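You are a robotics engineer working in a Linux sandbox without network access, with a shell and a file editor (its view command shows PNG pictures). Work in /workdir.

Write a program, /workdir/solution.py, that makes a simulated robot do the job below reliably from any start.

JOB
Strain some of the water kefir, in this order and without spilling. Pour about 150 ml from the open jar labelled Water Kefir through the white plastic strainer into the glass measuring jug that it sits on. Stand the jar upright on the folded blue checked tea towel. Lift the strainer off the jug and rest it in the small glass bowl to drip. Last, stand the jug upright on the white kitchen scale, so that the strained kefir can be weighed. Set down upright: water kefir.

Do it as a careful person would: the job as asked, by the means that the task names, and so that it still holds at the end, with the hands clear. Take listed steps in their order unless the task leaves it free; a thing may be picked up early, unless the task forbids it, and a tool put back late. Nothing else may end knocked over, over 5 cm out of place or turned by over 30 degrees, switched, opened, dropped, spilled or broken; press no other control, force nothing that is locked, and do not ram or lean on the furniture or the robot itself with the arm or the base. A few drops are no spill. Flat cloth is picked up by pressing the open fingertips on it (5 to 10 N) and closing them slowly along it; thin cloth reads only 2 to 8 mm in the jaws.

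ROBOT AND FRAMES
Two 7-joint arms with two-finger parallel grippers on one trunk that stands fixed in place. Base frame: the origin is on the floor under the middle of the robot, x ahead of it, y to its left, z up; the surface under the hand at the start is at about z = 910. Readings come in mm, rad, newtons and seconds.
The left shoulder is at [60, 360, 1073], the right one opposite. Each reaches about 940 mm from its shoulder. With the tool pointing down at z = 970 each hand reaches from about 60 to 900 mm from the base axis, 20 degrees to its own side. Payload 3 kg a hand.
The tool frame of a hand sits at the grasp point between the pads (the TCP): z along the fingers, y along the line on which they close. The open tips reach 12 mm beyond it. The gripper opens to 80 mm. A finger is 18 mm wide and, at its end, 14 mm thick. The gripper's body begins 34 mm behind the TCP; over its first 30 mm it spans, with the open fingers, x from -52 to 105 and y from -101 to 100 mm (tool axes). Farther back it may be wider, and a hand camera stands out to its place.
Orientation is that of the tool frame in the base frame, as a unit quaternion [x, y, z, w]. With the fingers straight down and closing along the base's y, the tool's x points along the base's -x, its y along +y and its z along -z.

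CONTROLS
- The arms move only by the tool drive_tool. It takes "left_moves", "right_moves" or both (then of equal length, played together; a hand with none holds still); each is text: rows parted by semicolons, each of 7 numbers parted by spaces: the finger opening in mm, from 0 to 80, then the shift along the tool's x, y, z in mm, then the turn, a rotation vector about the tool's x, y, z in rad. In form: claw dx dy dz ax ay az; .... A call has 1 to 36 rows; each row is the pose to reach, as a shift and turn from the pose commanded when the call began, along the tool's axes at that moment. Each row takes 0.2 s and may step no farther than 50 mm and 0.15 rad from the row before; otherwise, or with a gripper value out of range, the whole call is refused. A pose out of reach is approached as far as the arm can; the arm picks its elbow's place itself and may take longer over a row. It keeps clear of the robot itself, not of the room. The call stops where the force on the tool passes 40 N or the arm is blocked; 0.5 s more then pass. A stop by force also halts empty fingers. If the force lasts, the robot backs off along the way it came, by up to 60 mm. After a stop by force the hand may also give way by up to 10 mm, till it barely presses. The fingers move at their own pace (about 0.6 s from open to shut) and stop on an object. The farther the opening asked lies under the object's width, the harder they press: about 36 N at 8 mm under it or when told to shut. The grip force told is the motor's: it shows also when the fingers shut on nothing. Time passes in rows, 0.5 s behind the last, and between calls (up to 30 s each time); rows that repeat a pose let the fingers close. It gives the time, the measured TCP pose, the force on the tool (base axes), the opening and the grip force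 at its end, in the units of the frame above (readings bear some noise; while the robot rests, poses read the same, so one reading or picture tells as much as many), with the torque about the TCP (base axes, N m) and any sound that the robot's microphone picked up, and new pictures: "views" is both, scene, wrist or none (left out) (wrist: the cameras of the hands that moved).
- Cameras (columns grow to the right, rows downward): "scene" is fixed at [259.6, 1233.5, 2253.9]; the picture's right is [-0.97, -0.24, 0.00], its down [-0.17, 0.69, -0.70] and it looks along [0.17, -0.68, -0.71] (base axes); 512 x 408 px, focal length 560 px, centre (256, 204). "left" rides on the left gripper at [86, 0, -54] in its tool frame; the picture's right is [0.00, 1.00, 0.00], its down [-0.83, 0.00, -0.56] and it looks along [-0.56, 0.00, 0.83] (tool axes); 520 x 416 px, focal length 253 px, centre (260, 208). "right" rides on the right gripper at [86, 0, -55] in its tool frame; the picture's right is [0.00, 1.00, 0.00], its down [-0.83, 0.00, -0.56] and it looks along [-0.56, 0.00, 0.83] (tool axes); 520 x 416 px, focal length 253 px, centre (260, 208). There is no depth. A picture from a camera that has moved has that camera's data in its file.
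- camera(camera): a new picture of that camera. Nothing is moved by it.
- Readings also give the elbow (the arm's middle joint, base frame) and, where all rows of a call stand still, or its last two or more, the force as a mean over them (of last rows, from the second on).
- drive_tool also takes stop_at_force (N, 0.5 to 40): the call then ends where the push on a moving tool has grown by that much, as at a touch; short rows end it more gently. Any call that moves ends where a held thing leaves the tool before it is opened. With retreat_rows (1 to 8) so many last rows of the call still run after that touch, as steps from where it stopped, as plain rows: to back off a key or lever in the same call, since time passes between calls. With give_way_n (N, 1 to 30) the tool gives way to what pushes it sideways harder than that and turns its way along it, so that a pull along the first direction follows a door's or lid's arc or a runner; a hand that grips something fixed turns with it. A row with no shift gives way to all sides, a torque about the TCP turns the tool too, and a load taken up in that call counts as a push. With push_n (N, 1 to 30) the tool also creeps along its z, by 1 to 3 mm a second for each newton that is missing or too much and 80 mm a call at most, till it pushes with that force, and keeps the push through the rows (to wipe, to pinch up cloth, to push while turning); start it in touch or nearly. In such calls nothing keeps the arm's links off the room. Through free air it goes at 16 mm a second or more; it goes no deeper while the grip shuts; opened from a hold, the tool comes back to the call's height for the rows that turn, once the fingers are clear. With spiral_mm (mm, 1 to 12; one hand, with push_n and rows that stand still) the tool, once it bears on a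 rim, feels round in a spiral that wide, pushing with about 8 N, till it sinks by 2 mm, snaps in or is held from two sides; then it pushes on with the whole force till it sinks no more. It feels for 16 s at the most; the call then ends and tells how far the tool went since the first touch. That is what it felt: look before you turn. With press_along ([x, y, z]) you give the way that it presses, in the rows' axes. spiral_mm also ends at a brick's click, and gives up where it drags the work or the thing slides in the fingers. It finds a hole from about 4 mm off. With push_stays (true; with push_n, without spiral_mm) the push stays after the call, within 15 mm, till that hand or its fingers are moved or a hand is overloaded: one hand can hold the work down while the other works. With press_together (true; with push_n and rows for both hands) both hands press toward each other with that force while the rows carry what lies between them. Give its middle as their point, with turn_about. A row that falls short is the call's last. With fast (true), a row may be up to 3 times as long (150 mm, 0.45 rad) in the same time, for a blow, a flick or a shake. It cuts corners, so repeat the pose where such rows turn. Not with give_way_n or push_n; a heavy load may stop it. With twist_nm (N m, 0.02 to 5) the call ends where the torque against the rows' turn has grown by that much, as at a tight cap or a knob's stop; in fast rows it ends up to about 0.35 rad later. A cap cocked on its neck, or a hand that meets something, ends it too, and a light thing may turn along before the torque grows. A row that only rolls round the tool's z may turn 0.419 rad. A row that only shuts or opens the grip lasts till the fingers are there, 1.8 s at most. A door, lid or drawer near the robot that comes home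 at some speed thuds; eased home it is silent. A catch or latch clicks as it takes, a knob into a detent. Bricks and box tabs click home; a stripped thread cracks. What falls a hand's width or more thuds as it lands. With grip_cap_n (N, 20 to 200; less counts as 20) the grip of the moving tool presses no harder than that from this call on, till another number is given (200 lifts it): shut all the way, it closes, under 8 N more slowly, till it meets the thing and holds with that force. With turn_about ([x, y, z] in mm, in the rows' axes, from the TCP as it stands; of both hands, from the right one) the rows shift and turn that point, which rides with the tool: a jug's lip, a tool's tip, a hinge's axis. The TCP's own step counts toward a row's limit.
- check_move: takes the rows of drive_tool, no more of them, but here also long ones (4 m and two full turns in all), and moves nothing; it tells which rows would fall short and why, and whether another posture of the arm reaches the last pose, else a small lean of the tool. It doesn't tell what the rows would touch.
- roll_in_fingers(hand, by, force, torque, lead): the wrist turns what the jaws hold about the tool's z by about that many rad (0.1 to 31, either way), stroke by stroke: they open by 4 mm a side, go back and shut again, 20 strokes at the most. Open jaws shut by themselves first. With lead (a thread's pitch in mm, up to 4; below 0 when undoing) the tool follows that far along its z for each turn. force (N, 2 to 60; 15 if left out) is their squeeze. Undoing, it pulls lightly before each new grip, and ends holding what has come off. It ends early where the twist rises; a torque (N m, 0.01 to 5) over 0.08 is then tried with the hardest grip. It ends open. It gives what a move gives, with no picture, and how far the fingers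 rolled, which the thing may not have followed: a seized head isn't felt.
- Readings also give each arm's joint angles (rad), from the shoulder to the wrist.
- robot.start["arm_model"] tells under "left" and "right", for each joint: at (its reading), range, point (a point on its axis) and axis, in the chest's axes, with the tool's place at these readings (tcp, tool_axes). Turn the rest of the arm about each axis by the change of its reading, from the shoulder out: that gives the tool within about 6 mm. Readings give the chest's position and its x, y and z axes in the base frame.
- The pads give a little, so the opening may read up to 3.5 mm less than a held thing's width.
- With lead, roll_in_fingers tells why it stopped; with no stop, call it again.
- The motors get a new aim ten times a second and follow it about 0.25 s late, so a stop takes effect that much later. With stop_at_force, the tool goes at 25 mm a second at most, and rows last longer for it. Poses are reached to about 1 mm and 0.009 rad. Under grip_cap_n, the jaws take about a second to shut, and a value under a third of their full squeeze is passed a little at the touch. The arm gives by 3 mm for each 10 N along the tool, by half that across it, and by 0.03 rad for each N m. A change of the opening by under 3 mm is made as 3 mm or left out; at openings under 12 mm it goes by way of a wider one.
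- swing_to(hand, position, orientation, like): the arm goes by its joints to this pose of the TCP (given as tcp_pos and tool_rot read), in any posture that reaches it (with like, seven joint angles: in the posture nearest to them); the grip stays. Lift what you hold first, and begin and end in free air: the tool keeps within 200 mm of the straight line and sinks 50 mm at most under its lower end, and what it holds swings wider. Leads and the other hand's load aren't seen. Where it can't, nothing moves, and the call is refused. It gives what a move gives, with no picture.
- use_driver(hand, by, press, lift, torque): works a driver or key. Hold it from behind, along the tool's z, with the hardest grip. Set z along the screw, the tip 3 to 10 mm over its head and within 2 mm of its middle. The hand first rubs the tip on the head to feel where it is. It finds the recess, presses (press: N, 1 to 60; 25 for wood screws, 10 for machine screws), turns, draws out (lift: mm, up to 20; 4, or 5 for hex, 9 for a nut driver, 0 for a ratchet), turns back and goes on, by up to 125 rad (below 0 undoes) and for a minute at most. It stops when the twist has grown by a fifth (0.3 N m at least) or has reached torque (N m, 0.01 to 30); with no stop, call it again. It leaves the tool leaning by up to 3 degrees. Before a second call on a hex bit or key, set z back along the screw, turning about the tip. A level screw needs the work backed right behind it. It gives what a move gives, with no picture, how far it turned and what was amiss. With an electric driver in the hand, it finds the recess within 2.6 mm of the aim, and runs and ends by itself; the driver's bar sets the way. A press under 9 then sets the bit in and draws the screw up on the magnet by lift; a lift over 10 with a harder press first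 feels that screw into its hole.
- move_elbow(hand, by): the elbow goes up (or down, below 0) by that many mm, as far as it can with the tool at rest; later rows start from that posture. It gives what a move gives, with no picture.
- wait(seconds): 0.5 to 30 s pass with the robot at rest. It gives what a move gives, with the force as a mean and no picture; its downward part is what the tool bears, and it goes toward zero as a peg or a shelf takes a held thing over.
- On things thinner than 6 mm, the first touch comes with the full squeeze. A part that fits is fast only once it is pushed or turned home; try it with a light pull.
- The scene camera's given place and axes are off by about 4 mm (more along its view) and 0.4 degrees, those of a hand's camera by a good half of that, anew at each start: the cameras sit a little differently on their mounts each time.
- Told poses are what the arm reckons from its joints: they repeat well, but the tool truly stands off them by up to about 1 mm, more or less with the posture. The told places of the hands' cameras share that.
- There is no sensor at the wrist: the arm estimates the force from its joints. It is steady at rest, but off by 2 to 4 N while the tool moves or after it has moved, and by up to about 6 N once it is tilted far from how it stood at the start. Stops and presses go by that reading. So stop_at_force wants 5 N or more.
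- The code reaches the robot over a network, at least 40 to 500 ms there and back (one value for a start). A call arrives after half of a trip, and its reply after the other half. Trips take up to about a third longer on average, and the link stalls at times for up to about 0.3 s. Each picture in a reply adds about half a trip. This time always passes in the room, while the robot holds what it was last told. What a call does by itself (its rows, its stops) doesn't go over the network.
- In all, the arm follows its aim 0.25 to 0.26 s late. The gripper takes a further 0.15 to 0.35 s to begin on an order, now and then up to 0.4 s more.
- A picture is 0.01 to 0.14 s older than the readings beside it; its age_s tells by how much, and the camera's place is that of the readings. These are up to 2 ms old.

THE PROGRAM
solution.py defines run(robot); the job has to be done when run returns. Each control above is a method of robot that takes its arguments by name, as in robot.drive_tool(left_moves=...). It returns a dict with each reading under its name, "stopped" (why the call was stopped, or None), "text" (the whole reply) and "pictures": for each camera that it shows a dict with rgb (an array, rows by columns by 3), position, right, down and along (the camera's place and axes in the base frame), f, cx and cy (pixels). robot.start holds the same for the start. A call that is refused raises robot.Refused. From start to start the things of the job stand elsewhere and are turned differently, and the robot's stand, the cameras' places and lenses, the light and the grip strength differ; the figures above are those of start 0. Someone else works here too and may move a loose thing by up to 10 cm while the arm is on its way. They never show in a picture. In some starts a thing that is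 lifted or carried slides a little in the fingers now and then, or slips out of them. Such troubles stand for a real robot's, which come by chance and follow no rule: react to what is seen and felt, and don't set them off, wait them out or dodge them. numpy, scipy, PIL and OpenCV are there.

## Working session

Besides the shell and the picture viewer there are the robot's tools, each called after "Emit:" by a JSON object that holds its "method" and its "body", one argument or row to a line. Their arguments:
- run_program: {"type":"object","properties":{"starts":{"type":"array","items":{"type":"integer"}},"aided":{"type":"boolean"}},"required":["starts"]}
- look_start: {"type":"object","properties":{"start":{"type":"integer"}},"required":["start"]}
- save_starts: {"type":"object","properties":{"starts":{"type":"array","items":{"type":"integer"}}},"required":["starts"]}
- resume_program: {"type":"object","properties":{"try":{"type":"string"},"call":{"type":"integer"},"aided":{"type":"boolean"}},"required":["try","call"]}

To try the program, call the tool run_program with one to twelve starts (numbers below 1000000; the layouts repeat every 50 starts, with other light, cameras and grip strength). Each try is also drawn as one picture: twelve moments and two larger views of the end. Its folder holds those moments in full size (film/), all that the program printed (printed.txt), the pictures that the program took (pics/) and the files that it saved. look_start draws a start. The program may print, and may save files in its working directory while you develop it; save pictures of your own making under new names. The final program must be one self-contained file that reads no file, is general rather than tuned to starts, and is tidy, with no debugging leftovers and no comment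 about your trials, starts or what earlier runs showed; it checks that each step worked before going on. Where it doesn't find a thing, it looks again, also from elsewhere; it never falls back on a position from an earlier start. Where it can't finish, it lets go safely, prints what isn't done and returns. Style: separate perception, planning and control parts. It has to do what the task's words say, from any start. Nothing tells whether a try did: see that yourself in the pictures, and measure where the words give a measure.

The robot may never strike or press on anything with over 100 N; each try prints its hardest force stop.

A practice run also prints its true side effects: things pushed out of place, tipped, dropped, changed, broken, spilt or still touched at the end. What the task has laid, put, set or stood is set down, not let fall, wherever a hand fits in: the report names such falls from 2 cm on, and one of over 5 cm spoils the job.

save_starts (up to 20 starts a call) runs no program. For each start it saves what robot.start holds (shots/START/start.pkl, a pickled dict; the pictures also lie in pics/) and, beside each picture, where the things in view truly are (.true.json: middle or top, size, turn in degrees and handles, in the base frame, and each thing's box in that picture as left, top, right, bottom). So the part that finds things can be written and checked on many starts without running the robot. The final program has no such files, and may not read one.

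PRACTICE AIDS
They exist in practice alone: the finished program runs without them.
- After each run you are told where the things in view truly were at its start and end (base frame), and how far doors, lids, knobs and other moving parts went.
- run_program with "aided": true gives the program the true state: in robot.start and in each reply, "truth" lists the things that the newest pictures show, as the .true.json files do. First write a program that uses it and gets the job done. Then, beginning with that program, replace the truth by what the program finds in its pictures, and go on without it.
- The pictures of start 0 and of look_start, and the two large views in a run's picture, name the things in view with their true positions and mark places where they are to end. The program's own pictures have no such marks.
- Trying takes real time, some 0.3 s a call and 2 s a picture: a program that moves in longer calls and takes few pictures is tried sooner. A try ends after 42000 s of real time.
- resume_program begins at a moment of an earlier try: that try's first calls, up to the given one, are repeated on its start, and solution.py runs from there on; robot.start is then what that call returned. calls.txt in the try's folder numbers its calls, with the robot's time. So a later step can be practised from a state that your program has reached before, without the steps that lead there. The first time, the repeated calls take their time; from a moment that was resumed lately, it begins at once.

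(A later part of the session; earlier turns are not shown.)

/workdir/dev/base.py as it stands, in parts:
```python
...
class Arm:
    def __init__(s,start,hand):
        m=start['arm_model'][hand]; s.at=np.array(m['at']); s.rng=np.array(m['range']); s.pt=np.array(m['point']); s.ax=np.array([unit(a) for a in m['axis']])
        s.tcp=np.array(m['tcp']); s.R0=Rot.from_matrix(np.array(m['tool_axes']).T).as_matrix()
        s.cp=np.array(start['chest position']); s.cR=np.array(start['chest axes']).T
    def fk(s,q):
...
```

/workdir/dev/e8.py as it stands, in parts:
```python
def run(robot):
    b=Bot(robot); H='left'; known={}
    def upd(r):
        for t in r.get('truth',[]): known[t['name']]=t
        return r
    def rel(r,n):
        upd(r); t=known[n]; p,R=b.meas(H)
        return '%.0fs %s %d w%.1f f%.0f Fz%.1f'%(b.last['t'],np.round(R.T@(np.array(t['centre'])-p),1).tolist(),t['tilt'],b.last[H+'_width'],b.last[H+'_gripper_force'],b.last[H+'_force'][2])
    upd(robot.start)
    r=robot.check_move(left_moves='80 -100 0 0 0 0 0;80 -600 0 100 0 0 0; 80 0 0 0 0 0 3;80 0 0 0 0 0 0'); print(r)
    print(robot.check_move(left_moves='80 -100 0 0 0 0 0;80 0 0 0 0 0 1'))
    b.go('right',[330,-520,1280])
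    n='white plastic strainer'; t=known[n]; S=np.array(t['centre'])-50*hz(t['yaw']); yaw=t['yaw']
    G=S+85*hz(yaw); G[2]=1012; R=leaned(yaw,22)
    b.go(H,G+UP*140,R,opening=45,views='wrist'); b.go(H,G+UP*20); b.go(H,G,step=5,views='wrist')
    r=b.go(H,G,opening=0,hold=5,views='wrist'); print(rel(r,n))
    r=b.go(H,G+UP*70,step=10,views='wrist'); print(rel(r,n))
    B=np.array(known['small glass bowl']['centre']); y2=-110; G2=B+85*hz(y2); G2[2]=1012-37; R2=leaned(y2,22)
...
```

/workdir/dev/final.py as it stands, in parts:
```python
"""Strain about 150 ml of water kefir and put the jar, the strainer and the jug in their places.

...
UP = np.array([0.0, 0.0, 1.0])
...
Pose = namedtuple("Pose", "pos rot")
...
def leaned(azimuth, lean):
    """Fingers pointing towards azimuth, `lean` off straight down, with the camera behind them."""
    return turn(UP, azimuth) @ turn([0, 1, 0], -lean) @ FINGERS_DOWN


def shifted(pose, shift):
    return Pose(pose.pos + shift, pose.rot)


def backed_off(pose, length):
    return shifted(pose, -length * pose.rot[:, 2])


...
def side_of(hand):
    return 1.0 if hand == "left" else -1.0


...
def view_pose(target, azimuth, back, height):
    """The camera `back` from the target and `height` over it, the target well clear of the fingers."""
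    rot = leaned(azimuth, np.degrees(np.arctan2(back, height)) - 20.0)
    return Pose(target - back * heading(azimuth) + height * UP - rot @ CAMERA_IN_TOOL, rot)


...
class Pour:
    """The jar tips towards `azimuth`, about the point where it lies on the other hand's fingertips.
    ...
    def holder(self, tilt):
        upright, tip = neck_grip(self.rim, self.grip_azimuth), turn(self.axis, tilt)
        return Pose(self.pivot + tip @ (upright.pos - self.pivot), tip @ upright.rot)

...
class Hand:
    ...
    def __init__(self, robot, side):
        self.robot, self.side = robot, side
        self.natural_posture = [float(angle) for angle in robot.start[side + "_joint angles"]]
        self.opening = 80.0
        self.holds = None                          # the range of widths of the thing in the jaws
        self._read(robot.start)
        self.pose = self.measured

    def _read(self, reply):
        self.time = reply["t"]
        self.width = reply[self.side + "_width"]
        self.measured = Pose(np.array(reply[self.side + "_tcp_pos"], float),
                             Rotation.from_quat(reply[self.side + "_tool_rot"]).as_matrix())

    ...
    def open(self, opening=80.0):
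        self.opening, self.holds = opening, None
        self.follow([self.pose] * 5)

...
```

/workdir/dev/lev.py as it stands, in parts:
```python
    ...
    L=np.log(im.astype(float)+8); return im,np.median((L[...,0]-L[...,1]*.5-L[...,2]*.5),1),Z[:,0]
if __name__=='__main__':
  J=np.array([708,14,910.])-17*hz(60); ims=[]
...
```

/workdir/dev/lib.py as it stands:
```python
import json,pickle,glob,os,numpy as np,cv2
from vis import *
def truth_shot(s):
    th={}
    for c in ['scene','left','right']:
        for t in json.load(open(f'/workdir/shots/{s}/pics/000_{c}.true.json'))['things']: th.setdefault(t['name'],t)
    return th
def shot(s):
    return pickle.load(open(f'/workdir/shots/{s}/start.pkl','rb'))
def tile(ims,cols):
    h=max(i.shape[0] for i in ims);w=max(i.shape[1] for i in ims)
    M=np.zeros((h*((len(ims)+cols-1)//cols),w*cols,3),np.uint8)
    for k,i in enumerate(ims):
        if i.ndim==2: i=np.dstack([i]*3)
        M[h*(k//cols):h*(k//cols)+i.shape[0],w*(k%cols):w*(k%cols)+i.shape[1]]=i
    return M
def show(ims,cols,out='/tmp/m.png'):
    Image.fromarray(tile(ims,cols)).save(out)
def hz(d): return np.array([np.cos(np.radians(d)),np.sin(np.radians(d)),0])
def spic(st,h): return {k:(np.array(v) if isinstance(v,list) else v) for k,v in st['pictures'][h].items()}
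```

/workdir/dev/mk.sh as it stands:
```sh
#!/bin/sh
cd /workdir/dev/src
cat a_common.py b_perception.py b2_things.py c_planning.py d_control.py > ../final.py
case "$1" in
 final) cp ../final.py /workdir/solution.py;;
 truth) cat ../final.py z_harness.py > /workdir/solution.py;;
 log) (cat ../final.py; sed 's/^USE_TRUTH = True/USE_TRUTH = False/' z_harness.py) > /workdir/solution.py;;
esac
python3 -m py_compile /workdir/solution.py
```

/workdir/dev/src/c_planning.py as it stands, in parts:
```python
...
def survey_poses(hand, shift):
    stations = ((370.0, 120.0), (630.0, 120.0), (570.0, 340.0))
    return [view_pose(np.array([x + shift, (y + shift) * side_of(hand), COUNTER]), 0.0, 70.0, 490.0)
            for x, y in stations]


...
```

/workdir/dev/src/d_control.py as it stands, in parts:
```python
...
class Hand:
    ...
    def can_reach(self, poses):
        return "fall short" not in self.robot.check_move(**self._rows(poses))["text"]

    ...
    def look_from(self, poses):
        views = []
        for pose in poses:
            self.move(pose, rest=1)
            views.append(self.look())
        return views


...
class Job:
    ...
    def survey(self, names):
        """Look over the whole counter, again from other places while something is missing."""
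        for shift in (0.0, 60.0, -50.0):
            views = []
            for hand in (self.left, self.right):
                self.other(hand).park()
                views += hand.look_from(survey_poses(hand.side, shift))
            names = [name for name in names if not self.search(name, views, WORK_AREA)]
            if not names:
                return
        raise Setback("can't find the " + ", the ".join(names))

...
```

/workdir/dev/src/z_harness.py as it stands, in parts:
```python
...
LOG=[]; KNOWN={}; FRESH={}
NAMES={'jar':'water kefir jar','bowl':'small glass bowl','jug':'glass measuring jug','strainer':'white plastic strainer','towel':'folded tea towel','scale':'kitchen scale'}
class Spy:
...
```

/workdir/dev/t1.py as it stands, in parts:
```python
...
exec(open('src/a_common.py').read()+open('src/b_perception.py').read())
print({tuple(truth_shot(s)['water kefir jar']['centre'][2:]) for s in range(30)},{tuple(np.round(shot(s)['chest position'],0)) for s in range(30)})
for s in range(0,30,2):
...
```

```bash
cd /workdir/dev; cat > mock.py <<'E'
import sys,pickle,traceback,numpy as np
from lib import truth_shot,shot,hz
from scipy.spatial.transform import Rotation as Rot
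def rodr(a,t):
    K=np.array([[0,-a[2],a[1]],[a[2],0,-a[0]],[-a[1],a[0],0]]); return np.eye(3)+np.sin(t)*K+(1-np.cos(t))*K@K
def logR(R):
    v=np.array([R[2,1]-R[1,2],R[0,2]-R[2,0],R[1,0]-R[0,1]])/2; s=np.linalg.norm(v); c=(np.trace(R)-1)/2
    if s<1e-6: return v if c>0 else Rot.from_matrix(R).as_rotvec()
    return v/s*np.arctan2(s,c)
class Arm:
    def __init__(s,start,hand):
        m=start['arm_model'][hand]; s.at=np.array(m['at']); s.rng=np.array(m['range']); s.pt=np.array(m['point']); s.ax=np.array([np.array(a)/np.linalg.norm(a) for a in m['axis']])
        s.tcp=np.array(m['tcp']); s.R0=Rot.from_matrix(np.array(m['tool_axes']).T).as_matrix()
        s.cp=np.array(start['chest position']); s.cR=Rot.from_matrix(np.array(start['chest axes']).T).as_matrix()
    def fk(s,q):
        R=s.cR.copy(); t=s.cp.copy(); P=[];A=[]
        for i in range(7):
            P.append(R@s.pt[i]+t);A.append(R@s.ax[i]); Ri=rodr(s.ax[i],q[i]-s.at[i])
            t=t+R@(s.pt[i]-Ri@s.pt[i]); R=R@Ri
        return R@s.tcp+t,R@s.R0,np.array(P),np.array(A)
    def ik(s,p,R,q0,n=40,null=.05):
        q=np.array(q0,float); lo,hi=s.rng[:,0]+.04,s.rng[:,1]-.04; lo[3]=.42; mid=(lo+hi)/2
        for it in range(n):
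            p1,R1,P,A=s.fk(q); e=np.r_[(p-p1)/300,logR(R@R1.T)]
            if np.linalg.norm(e)<2e-3 and it: return q,True
            J=np.vstack([np.cross(A,p1-P).T/300,A.T]); free=np.ones(7)
            for _ in range(3):
                Jf=J*free; Ji=Jf.T@np.linalg.inv(Jf@Jf.T+3e-4*np.eye(6)); dq=Ji@e
                if it<2:
                    x=(q-mid)/((hi-lo)/2); dq+=(np.eye(7)-Ji@Jf)@(free*(-null*3*x**7-null*np.array([0,0,.3*q[2],0,0,0,0])))
                bad=((q>=hi-1e-6)&(dq>0))|((q<=lo+1e-6)&(dq<0))
                if not bad.any(): break
                free=free*~bad
            q=np.clip(q+dq*min(1,0.25/max(1e-9,np.abs(dq).max())),lo,hi)
        return q,False
def spheres(arm,q,w):
    p,R,P,A=arm.fk(q); S=[]
    def cap(a,b,r,n,tag):
        for x in np.linspace(a,b,n): S.append((*x,r,tag))
    j7=p-R[:,2]*210
    cap(P[1]-[0,0,200],P[1],80,3,0);cap(P[1],P[3],70,5,0);cap(P[3],P[5],62,7,1);cap(P[5],j7,58,2,2);cap(j7-R[:,2]*40,p-R[:,2]*130,50,3,2)
    for z in(-56,-85):
        cap(p+R@[0,-80,z],p+R@[0,80,z],23,7,3)
    S.append((*(p+R@[86,0,-54]),20,4));S.append((*(p+R@[-38,0,-52]),18,3))
    for sg in(-1,1): cap(p+R@[0,sg*(w/2+7),4],p+R@[0,sg*(w/2+14),-30],9,3,5)
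    return np.array(S)
TAGS=['upper','fore','wrist','body','cam','finger']
class Refused(Exception): pass
class Mock:
    Refused=Refused
    def __init__(s,n,jit=None):
        s.start=shot(n); th=truth_shot(n); s.arm={h:Arm(s.start,h) for h in('left','right')}
        s.q={h:np.array(s.start[h+'_joint angles']) for h in s.arm}; s.cmd={h:s.arm[h].fk(s.q[h])[:2] for h in s.arm}; s.w={h:80. for h in s.arm}
        j=np.array(th['glass measuring jug']['centre'])*[1,1,0]; c=lambda n,z:np.r_[th[n]['centre'][:2],z]
        S=j-17*hz(60)+[2.3,-2.2,0]
        s.T={'jar':[c('water kefir jar',1078),0],'jug':[j-17*hz(60)+[0,0,1006],60],'strainer':[S+[0,0,1013],-40],'bowl':[c('small glass bowl',969),0],'towel':[c('folded tea towel',927),0],'scale':[j+[-338,246,928],90]}
        s.fixed={'sugarjar':(j+[182,346,1082],47),'sugarbowl':(j+[192,476,1004],40),'kettle':(j+[62,675,1135],85),'kettlehandle':(j+[62,590,1110],40),'timer':(j+[-148,626,945],31),'bottles':(j+[190,-500,1170],60),'funnel':(j+[40,-560,1010],55)}
        s.wall=j[0]+235; s.held={}; s.t=0; s.worst={}; s.calls=0; s.ml=0; s.minq={}
        if jit is not None:
            for k in jit: 
                s.T[k][0]=s.T[k][0]+jit[k]
    def reply(s,**k):
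        r=dict(t=s.t,stopped=None,text='',pictures={'left':None,'right':None}); s.calls+=1
        for h in s.arm:
            p,R=s.arm[h].fk(s.q[h])[:2]; r[h+'_tcp_pos']=p; r[h+'_tool_rot']=Rot.from_matrix(R).as_quat(); r[h+'_width']=s.w[h]; r[h+'_joint angles']=s.q[h]; r[h+'_force']=[0,0,0]
        r.update(k); return r
    def parse(s,k):
        h='left' if 'left_moves' in k else 'right'; rows=[[float(v) for v in r.split()] for r in k[h+'_moves'].split(';')]; p0,R0=s.cmd[h]
        if len(rows)>36: raise Refused('rows')
        return h,[(r[0],p0+R0@r[1:4],R0@Rot.from_rotvec(r[4:]).as_matrix()) for r in rows]
    def check_move(s,**k):
        h,rows=s.parse(k); q=s.q[h]; p0,R0=s.cmd[h]
        for w,p,R in rows:
            rv=logR(R0.T@R); n=int(max(np.linalg.norm(p-p0)/50,np.linalg.norm(rv)/.15))+1
            for i in range(1,n+1):
                q,ok=s.arm[h].ik(p0+(p-p0)*i/n,R0@Rot.from_rotvec(rv*i/n).as_matrix(),q)
                if not ok: return dict(text='would fall short',stopped=None)
            p0,R0=p,R
        return dict(text='every row is in reach',stopped=None)
    def note(s,key,d):
        if d<s.worst.get(key,(1e9,))[0]:
            fr=[f.name for f in traceback.extract_stack() if 'final' in f.filename and f.name not in('follow','move','run','attempt','<lambda>')]
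            s.worst[key]=(d,'>'.join(fr))
    def collide(s,h):
        A=spheres(s.arm[h],s.q[h],s.w[h]); o='left' if h=='right' else 'right'; B=spheres(s.arm[o],s.q[o],s.w[o])
        D=np.linalg.norm(A[:,None,:3]-B[None,:,:3],axis=2)-A[:,None,3]-B[None,:,3]; s.note('arm-arm',D.min()-25)
        A=A[3:]; T=s.T; cyl={k:(v[0],v[1],910) for k,v in s.fixed.items()}
        for n,r,ht in(('jar',47,168),('jug',61,96),('bowl',55,59),('towel',100,17),('scale',105,18)): cyl[n]=(T[n][0],r,T[n][0][2]-ht)
        cyl['jughandle']=(T['jug'][0]+88*hz(T['jug'][1]),22,T['jug'][0][2]-80)
        for r in(0,): cyl['strainer']=(T['strainer'][0],52,T['strainer'][0][2]-35)
        for r in(80,110,150): cyl['strainerh%d'%r]=(T['strainer'][0]+r*hz(T['strainer'][1]),17,T['strainer'][0][2]-8)
        cyl['counter']=(np.array([1200,0,910]),1000,0)
        held=s.held.get(h)
        for n,(c,r,b) in cyl.items():
            dh=np.hypot(A[:,0]-c[0],A[:,1]-c[1])-r; dz=np.maximum(A[:,2]-c[2],b-A[:,2]); d=np.where((dh>0)&(dz>0),np.hypot(dh,dz),np.maximum(dh,dz))-A[:,3]
            if n=='jar' and any(v[0]=='jar' for v in s.held.values()): continue
            if n.startswith(('jar','jug','strainer')): d=np.where(A[:,4]==5,99,d)
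            i=d.argmin(); s.note(h[0]+TAGS[int(A[i,4])]+'-'+n.rstrip('0123456789'),d[i])
            if held:
                hn=held[0]
                for m,(c2,r2,b2) in cyl.items():
                    if m.startswith(hn) and not n.startswith((hn,'counter')) and (hn,n) not in(('jar','towel'),('jug','scale'),('strainer','bowl'),('strainer','jug'),('strainer','jughandle')) and not(hn=='jar' and abs(s.tilt)>3):
                        dh=np.hypot(*(c-c2)[:2])-r-r2; dz=max(b2-c[2],b-c2[2]); s.note('held '+hn+'-'+n.rstrip('0123456789'),np.hypot(dh,dz) if dh>0 and dz>0 else max(dh,dz))
        s.note(h[0]+'-wall',(s.wall-A[:,0]-A[:,3]).min())
        if held:
            c=T[held[0]][0]; s.note('held-otherarm',(np.linalg.norm(B[:,:3]-c,axis=1)-B[:,3]).min()-70+(99 if held[0]=='jar' and s.w[o]<1 else 0))
    tilt=0
    def drive_tool(s,stop_at_force=None,views=None,**k):
        h,rows=s.parse(k); p0,R0=s.cmd[h]; stopped=None
        for w,p,R in rows:
            if np.linalg.norm(p-p0)>50.01 or np.linalg.norm(logR(R0.T@R))>.1501: raise Refused('step')
            p0,R0=p,R
        for i,(w,p,R) in enumerate(rows):
            s.q[h],ok=s.arm[h].ik(p,R,s.q[h]); s.cmd[h]=(p,R); s.t+=.2
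            if not ok: s.note('REACH',-np.linalg.norm(s.arm[h].fk(s.q[h])[0]-p))
            if w<1 and h not in s.held:
                s.w[h]=0
                for n,wd,c,tol in(('jar',78,s.T['jar'][0],9),('strainer',20,s.T['strainer'][0]+82*hz(s.T['strainer'][1]),15),('jug',5.5,s.T['jug'][0],66)):
                    if np.linalg.norm(c-p)<tol and not any(v[0]==n for v in s.held.values()): s.held[h]=(n,R.T@(s.T[n][0]-p),R.T@hz(s.T[n][1]),R.T@[0,0,1]); s.w[h]=wd; break
            elif w>=1: s.held.pop(h,None); s.w[h]=w
            if h in s.held:
                n,a,b,up=s.held[h]; v=R@b; s.T[n]=[p+R@a,np.degrees(np.arctan2(v[1],v[0]))]; s.tilt=np.degrees(np.arccos(min(1,(R@up)[2])))
                if n=='jar': s.ml=max(s.ml,(s.tilt-69)*16)
                base=s.T[n][0][2]-{'jar':168,'jug':96,'strainer':35}[n]; sup=max([910]+[s.T[m][0][2] for m in('towel','scale') if np.linalg.norm((s.T[m][0]-s.T[n][0])[:2])<90])
                if stop_at_force and base<sup-1: stopped='touch'; break
            if i%2==0 or i==len(rows)-1: s.collide(h)
        s.t+=.7; return s.reply(stopped=stopped)
    def swing_to(s,hand,position,orientation,like=None):
        R=Rot.from_quat(orientation).as_matrix(); q,ok=s.arm[hand].ik(np.array(position),R,like,200)
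        if not ok: raise Refused('swing')
        q0=s.q[hand]
        for a in np.linspace(0,1,10): s.q[hand]=q0+a*(q-q0); s.collide(hand)
        s.cmd[hand]=(np.array(position),R); s.t+=3; return s.reply()
    def camera(s,camera): s.t+=.2; s.calls+=1; return dict(pictures={camera:s.cmd[camera]})
    def wait(s,seconds): s.t+=seconds; return s.reply()
def play(n,jit=None,verbose=False):
    G={}; exec(compile(open('/workdir/dev/final.py').read(),'final.py','exec'),G); m=Mock(n,jit); out=[]
    G['print']=lambda *a:out.append(' '.join(str(np.round(x,1)) if isinstance(x,float) else str(x) for x in a))
    exec(open('/workdir/dev/mock_stubs.py').read(),{'G':G,'m':m,'np':np})
    try: G['run'](m)
    except Exception as e: out.append('EXC %r %s'%(e,[(f.name,f.lineno) for f in traceback.extract_tb(e.__traceback__)][2:]))
    bad={k:(int(v[0]),v[1]) for k,v in m.worst.items() if v[0]<(LIM if not k.endswith(('-jar','-jug','-strainer','-strainerh')) or 'held' in k else 0)}
    T=m.T; ok=[np.linalg.norm((T['jar'][0]-T['towel'][0])[:2])<20,np.linalg.norm((T['strainer'][0]-T['bowl'][0])[:2])<8,np.linalg.norm((T['jug'][0]-T['scale'][0])[:2])<30]
    return '%d %ds %dc ml%d %s %s %s'%(n,m.t,m.calls,m.ml,''.join('YN'[not o] for o in ok),[o for o in out if verbose or not o.startswith(('touch','poured','Done'))],bad)
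LIM=12
if __name__=='__main__':
    from multiprocessing import Pool
    ns=[int(a) for a in sys.argv[1:]] or range(30)
    with Pool(2) as P:
        for r in P.imap(play,ns): print(r,flush=True)
E
cat > mock_stubs.py <<'E'
F=G['Found']
class V:
    def __init__(s,p): s.position=p[0]+p[1]@[86,0,-54]
G['View']=V
def mk(n):
    def f(views,area,**k):
        p,y=m.T[n]; inside=area[0]<p[0]<area[1] and area[2]<p[1]<area[3]
        return F(p.copy(),y,1.0 if inside else 0.)
    return f
for n in list(G['SEARCHES']): G['SEARCHES'][n]=(mk(n),)+tuple(G['SEARCHES'][n][1:])
G['find_jug_handle']=lambda *a,**k:m.T['jug'][1]
G['read_level']=lambda *a,**k:m.ml
E
python3 - <<'E'
from mock import *
exec(open('final.py').read())
m=Mock(0)
print(m.arm['right'].rng.round(2).tolist())
for h in('left','right'):
  for ht in (490,450,400):
    for back in (70,150,250):
        r=[]
        for x,y in ((370,120),(630,120),(570,340),(700,120),(700,340)):
            p=view_pose(np.array([x,y*side_of(h),910.]),0,back,ht); r.append(int(m.arm[h].ik(p.pos,p.rot,m.q[h],200)[1]))
        print(h,ht,back,r)
E
```

```text
[[-2.86, 2.86], [-1.73, 1.73], [-2.86, 2.86], [0.1, 3.04], [-2.86, 2.86], [-0.58, 3.12], [-3.65, 2.08]]
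left 490 70 [1, 0, 1, 0, 0]
left 490 150 [1, 1, 1, 0, 1]
left 490 250 [1, 1, 1, 1, 1]
left 450 70 [1, 1, 1, 0, 0]
left 450 150 [1, 1, 1, 1, 1]
left 450 250 [1, 1, 1, 1, 1]
left 400 70 [1, 1, 1, 0, 1]
left 400 150 [1, 1, 1, 1, 1]
left 400 250 [1, 1, 1, 1, 1]
right 490 70 [1, 0, 1, 0, 0]
right 490 150 [1, 1, 1, 0, 1]
right 490 250 [1, 1, 1, 1, 1]
right 450 70 [1, 1, 1, 0, 0]
right 450 150 [1, 1, 1, 1, 1]
right 450 250 [1, 1, 1, 1, 1]
right 400 70 [1, 1, 1, 0, 1]
right 400 150 [1, 1, 1, 1, 1]
right 400 250 [1, 1, 1, 1, 1]
```

```bash
cd /workdir/dev; python3 - <<'E'
import re
p='src/c_planning.py'; t=open(p).read()
t=t.replace("(570.0, 340.0))","(600.0, 340.0))").replace("0.0, 70.0, 490.0)","0.0, 130.0, 450.0)")
open(p,'w').write(t)
p='src/d_control.py'; t=open(p).read()
t=t.replace("views += hand.look_from(survey_poses(hand.side, shift))","views += hand.look_from(pose for pose in survey_poses(hand.side, shift) if hand.can_reach([pose]))")
open(p,'w').write(t)
E
./mk.sh truth; export OMP_NUM_THREADS=1; time python3 mock.py 2>&1 | cut -c1-420
```

```text
0 233s 129c ml149 YYY ['ways [False]'] {'arm-arm': (1, 'pour'), 'lcam-bowl': (6, 'rest_strainer>open'), 'lcam-strainer': (-1, 'rest_strainer'), 'held jug-strainerh': (9, 'weigh_jug')}
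1 34s 22c ml0 NNN ["EXC Setback('the right hand finds no way to take the jar') [('pour', 706), ('pick_jar', 684), ('first_reachable', 545)]"] {}
2 33s 22c ml0 NNN ["EXC Setback('the right hand finds no way to take the jar') [('pour', 706), ('pick_jar', 684), ('first_reachable', 545)]"] {}
3 231s 129c ml149 YYY ['ways [False]'] {'arm-arm': (1, 'pour'), 'lcam-bowl': (6, 'rest_strainer>open'), 'lcam-strainer': (-1, 'rest_strainer')}
4 233s 130c ml149 YYY ['ways [False]'] {'arm-arm': (1, 'pour'), 'lcam-bowl': (6, 'rest_strainer>open'), 'lcam-strainer': (-1, 'rest_strainer')}
5 236s 130c ml149 YYY ['ways [False]'] {'arm-arm': (1, 'pour'), 'lcam-bowl': (6, 'rest_strainer>open'), 'lcam-strainer': (-1, 'rest_strainer')}
6 229s 129c ml149 YYY ['ways [False]'] {'arm-arm': (1, 'pour'), 'lcam-bowl': (6, 'rest_strainer>open'), 'lcam-strainer': (-1, 'rest_strainer'), 'held jug-strainerh': (1, 'weigh_jug')}
7 236s 129c ml149 YYY ['ways [False]'] {'arm-arm': (1, 'pour'), 'lcam-bowl': (6, 'rest_strainer>open'), 'lcam-strainer': (-1, 'rest_strainer')}
8 232s 130c ml149 YYY ['ways [False]'] {'arm-arm': (1, 'pour'), 'lcam-bowl': (6, 'rest_strainer>open'), 'lcam-strainer': (-1, 'rest_strainer')}
9 241s 130c ml149 YYY ['ways [False]'] {'arm-arm': (1, 'pour'), 'lcam-bowl': (6, 'rest_strainer>open'), 'lcam-strainer': (-1, 'rest_strainer')}
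10 30s 18c ml0 NNN ["EXC Setback('the right hand finds no way to look at the jar') [('pour', 706), ('pick_jar', 683), ('locate', 663), ('first_reachable', 545)]"] {}
11 275s 150c ml149 YYY ['ways []', 'turn (False, 184.19755275687055)'] {'arm-arm': (1, 'pour'), 'rcam-strainer': (-1, 'rest_strainer'), 'held jug-strainerh': (-4, 'weigh_jug')}
12 34s 22c ml0 NNN ["EXC Setback('the right hand finds no way to take the jar') [('pour', 706), ('pick_jar', 684), ('first_reachable', 545)]"] {}
13 35s 22c ml0 NNN ["EXC Setback('the right hand finds no way to take the jar') [('pour', 706), ('pick_jar', 684), ('first_reachable', 545)]"] {}
14 35s 22c ml0 NNN ["EXC Setback('the right hand finds no way to take the jar') [('pour', 706), ('pick_jar', 684), ('first_reachable', 545)]"] {}
15 155s 93c ml149 YYN ['ways [False]', "EXC Setback('the right hand finds no way to watch the bowl') [('rest_strainer', 811), ('watch', 676), ('first_reachable', 545)]"] {'arm-arm': (-2, 'stand_jar>watch>look_from'), 'lcam-strainer': (-1, 'rest_strainer')}
16 230s 129c ml149 YYY ['ways [False]'] {'arm-arm': (1, 'pour'), 'lcam-bowl': (6, 'rest_strainer>open'), 'lcam-strainer': (-1, 'rest_strainer'), 'held jug-strainerh': (-4, 'weigh_jug')}
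17 33s 22c ml0 NNN ["EXC Setback('the right hand finds no way to take the jar') [('pour', 706), ('pick_jar', 684), ('first_reachable', 545)]"] {}
18 35s 22c ml0 NNN ["EXC Setback('the right hand finds no way to take the jar') [('pour', 706), ('pick_jar', 684), ('first_reachable', 545)]"] {}
19 157s 93c ml149 YYN ['ways [False]', "EXC Setback('the right hand finds no way to watch the bowl') [('rest_strainer', 811), ('watch', 676), ('first_reachable', 545)]"] {'arm-arm': (1, 'pour'), 'lcam-strainer': (-1, 'rest_strainer')}
20 236s 129c ml149 YYY ['ways [False]'] {'arm-arm': (1, 'pour'), 'lcam-bowl': (6, 'rest_strainer>open'), 'lcam-strainer': (-1, 'rest_strainer')}
21 154s 93c ml149 YYN ['ways [False]', "EXC Setback('the right hand finds no way to watch the bowl') [('rest_strainer', 811), ('watch', 676), ('first_reachable', 545)]"] {'arm-arm': (1, 'pour'), 'lcam-strainer': (-1, 'rest_strainer')}
22 232s 130c ml149 YYY ['ways [False]'] {'arm-arm': (1, 'pour'), 'lcam-bowl': (6, 'rest_strainer>open'), 'lcam-strainer': (-1, 'rest_strainer')}
23 35s 22c ml0 NNN ["EXC Setback('the right hand finds no way to take the jar') [('pour', 706), ('pick_jar', 684), ('first_reachable', 545)]"] {}
24 235s 129c ml149 YYY ['ways [False]'] {'arm-arm': (-1, 'weigh_jug>locate>park'), 'lcam-bowl': (6, 'rest_strainer>open'), 'lcam-strainer': (-1, 'rest_strainer'), 'held jug-strainerh': (-5, 'weigh_jug')}
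25 231s 129c ml149 YYY ['ways [False]'] {'arm-arm': (1, 'pour'), 'lcam-bowl': (6, 'rest_strainer>open'), 'lcam-strainer': (-1, 'rest_strainer'), 'held jug-bowl': (3, 'weigh_jug'), 'held jug-strainer': (-4, 'weigh_jug'), 'held jug-strainerh': (-4, 'weigh_jug')}
26 238s 129c ml149 YYY ['ways [False]'] {'arm-arm': (1, 'pour'), 'lcam-bowl': (6, 'rest_strainer>open'), 'lcam-strainer': (-1, 'rest_strainer'), 'held jug-strainerh': (-3, 'weigh_jug')}
27 277s 150c ml149 YYY ['ways []', 'turn (False, 184.19755275687055)'] {'arm-arm': (-63, 'rest_strainer'), 'rcam-strainer': (-1, 'rest_strainer'), 'held jug-strainerh': (-4, 'weigh_jug')}
28 228s 129c ml149 YYY ['ways [False]'] {'arm-arm': (-1, 'weigh_jug>locate>park'), 'lcam-bowl': (6, 'rest_strainer>open'), 'lcam-strainer': (-1, 'rest_strainer'), 'held jug-bowl': (2, 'weigh_jug'), 'held jug-strainer': (-4, 'weigh_jug'), 'held jug-strainerh': (-20, 'weigh_jug')}
29 234s 129c ml149 YYY ['ways [False]'] {'arm-arm': (1, 'pour'), 'lcam-bowl': (7, 'rest_strainer>open'), 'lcam-strainer': (0, 'rest_strainer'), 'held jug-strainerh': (6, 'weigh_jug')}
real	0m25.493s
user	0m43.448s
sys	0m0.331s
```

```bash
cd /workdir/dev; export OMP_NUM_THREADS=1; python3 - <<'E'
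from mock import *
exec(open('final.py').read())
m=Mock(0)
def chain(h,poses):
    q=m.q[h]; q,ok=m.arm[h].ik(poses[0].pos,poses[0].rot,q,200)
    for i,p in enumerate(poses):
        q,ok=m.arm[h].ik(p.pos,p.rot,q,60)
        if not ok: return i,q
    return len(poses),q
for S in ((803,-103),(753,-53),(753,47),(703,47),(653,47),(653,-53)):
    row=[]
    for au in (-70,-60,-50,-40,-30,-20):
        P=Pour(np.array([*S,1013.]),au); n,q=chain('right',[P.holder(t) for t in range(0,93,4)])
        pr=''
        for off in (-70,-60,-45,-30):
            rot=leaned(au+off,75); prop=Pose(P.pivot-rot@np.array([-9,-13,12.]),rot)
            pr+='YN'[chain('left',[shifted(backed_off(prop,50),120*UP),backed_off(prop,30),prop])[0]<3]
        row.append('%d:%d %s'%(au,(n-1)*4,pr))
    print(S,row,q.round(2))
E
```

```text
(803, -103) ['-70:92 NNNN', '-60:92 NNNY', '-50:92 NNYY', '-40:84 YYYY', '-30:64 YYYY', '-20:56 YYYY'] [ 0.04  1.16  0.74  0.42 -0.01  1.74  0.23]
(753, -53) ['-70:92 NNNY', '-60:92 NNYY', '-50:92 NYYY', '-40:92 YYYY', '-30:88 YYYY', '-20:72 YYYY'] [-0.12  1.11  0.92  0.67  0.05  1.65  0.38]
(753, 47) ['-70:-4 NNNY', '-60:92 NNYY', '-50:92 NYYY', '-40:92 YYYY', '-30:72 YYYY', '-20:60 YYYY'] [0.07 1.03 0.81 0.69 0.02 1.45 0.4 ]
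(703, 47) ['-70:92 NNYY', '-60:92 NYYY', '-50:92 YYYY', '-40:92 YYYY', '-30:92 YYYY', '-20:84 YYYY'] [-0.05  1.23  1.09  0.69  0.02  1.58  0.55]
(653, 47) ['-70:92 NYYY', '-60:92 YYYY', '-50:92 YYYY', '-40:92 YYYY', '-30:92 YYYY', '-20:92 YYYN'] [0.16 0.84 0.29 1.06 0.82 1.59 0.28]
(653, -53) ['-70:92 NYYY', '-60:92 YYYY', '-50:92 YYYY', '-40:92 YYYY', '-30:92 YYYY', '-20:92 YYYN'] [ 0.22  0.72 -0.04  1.22  0.97  1.75  0.1 ]
```

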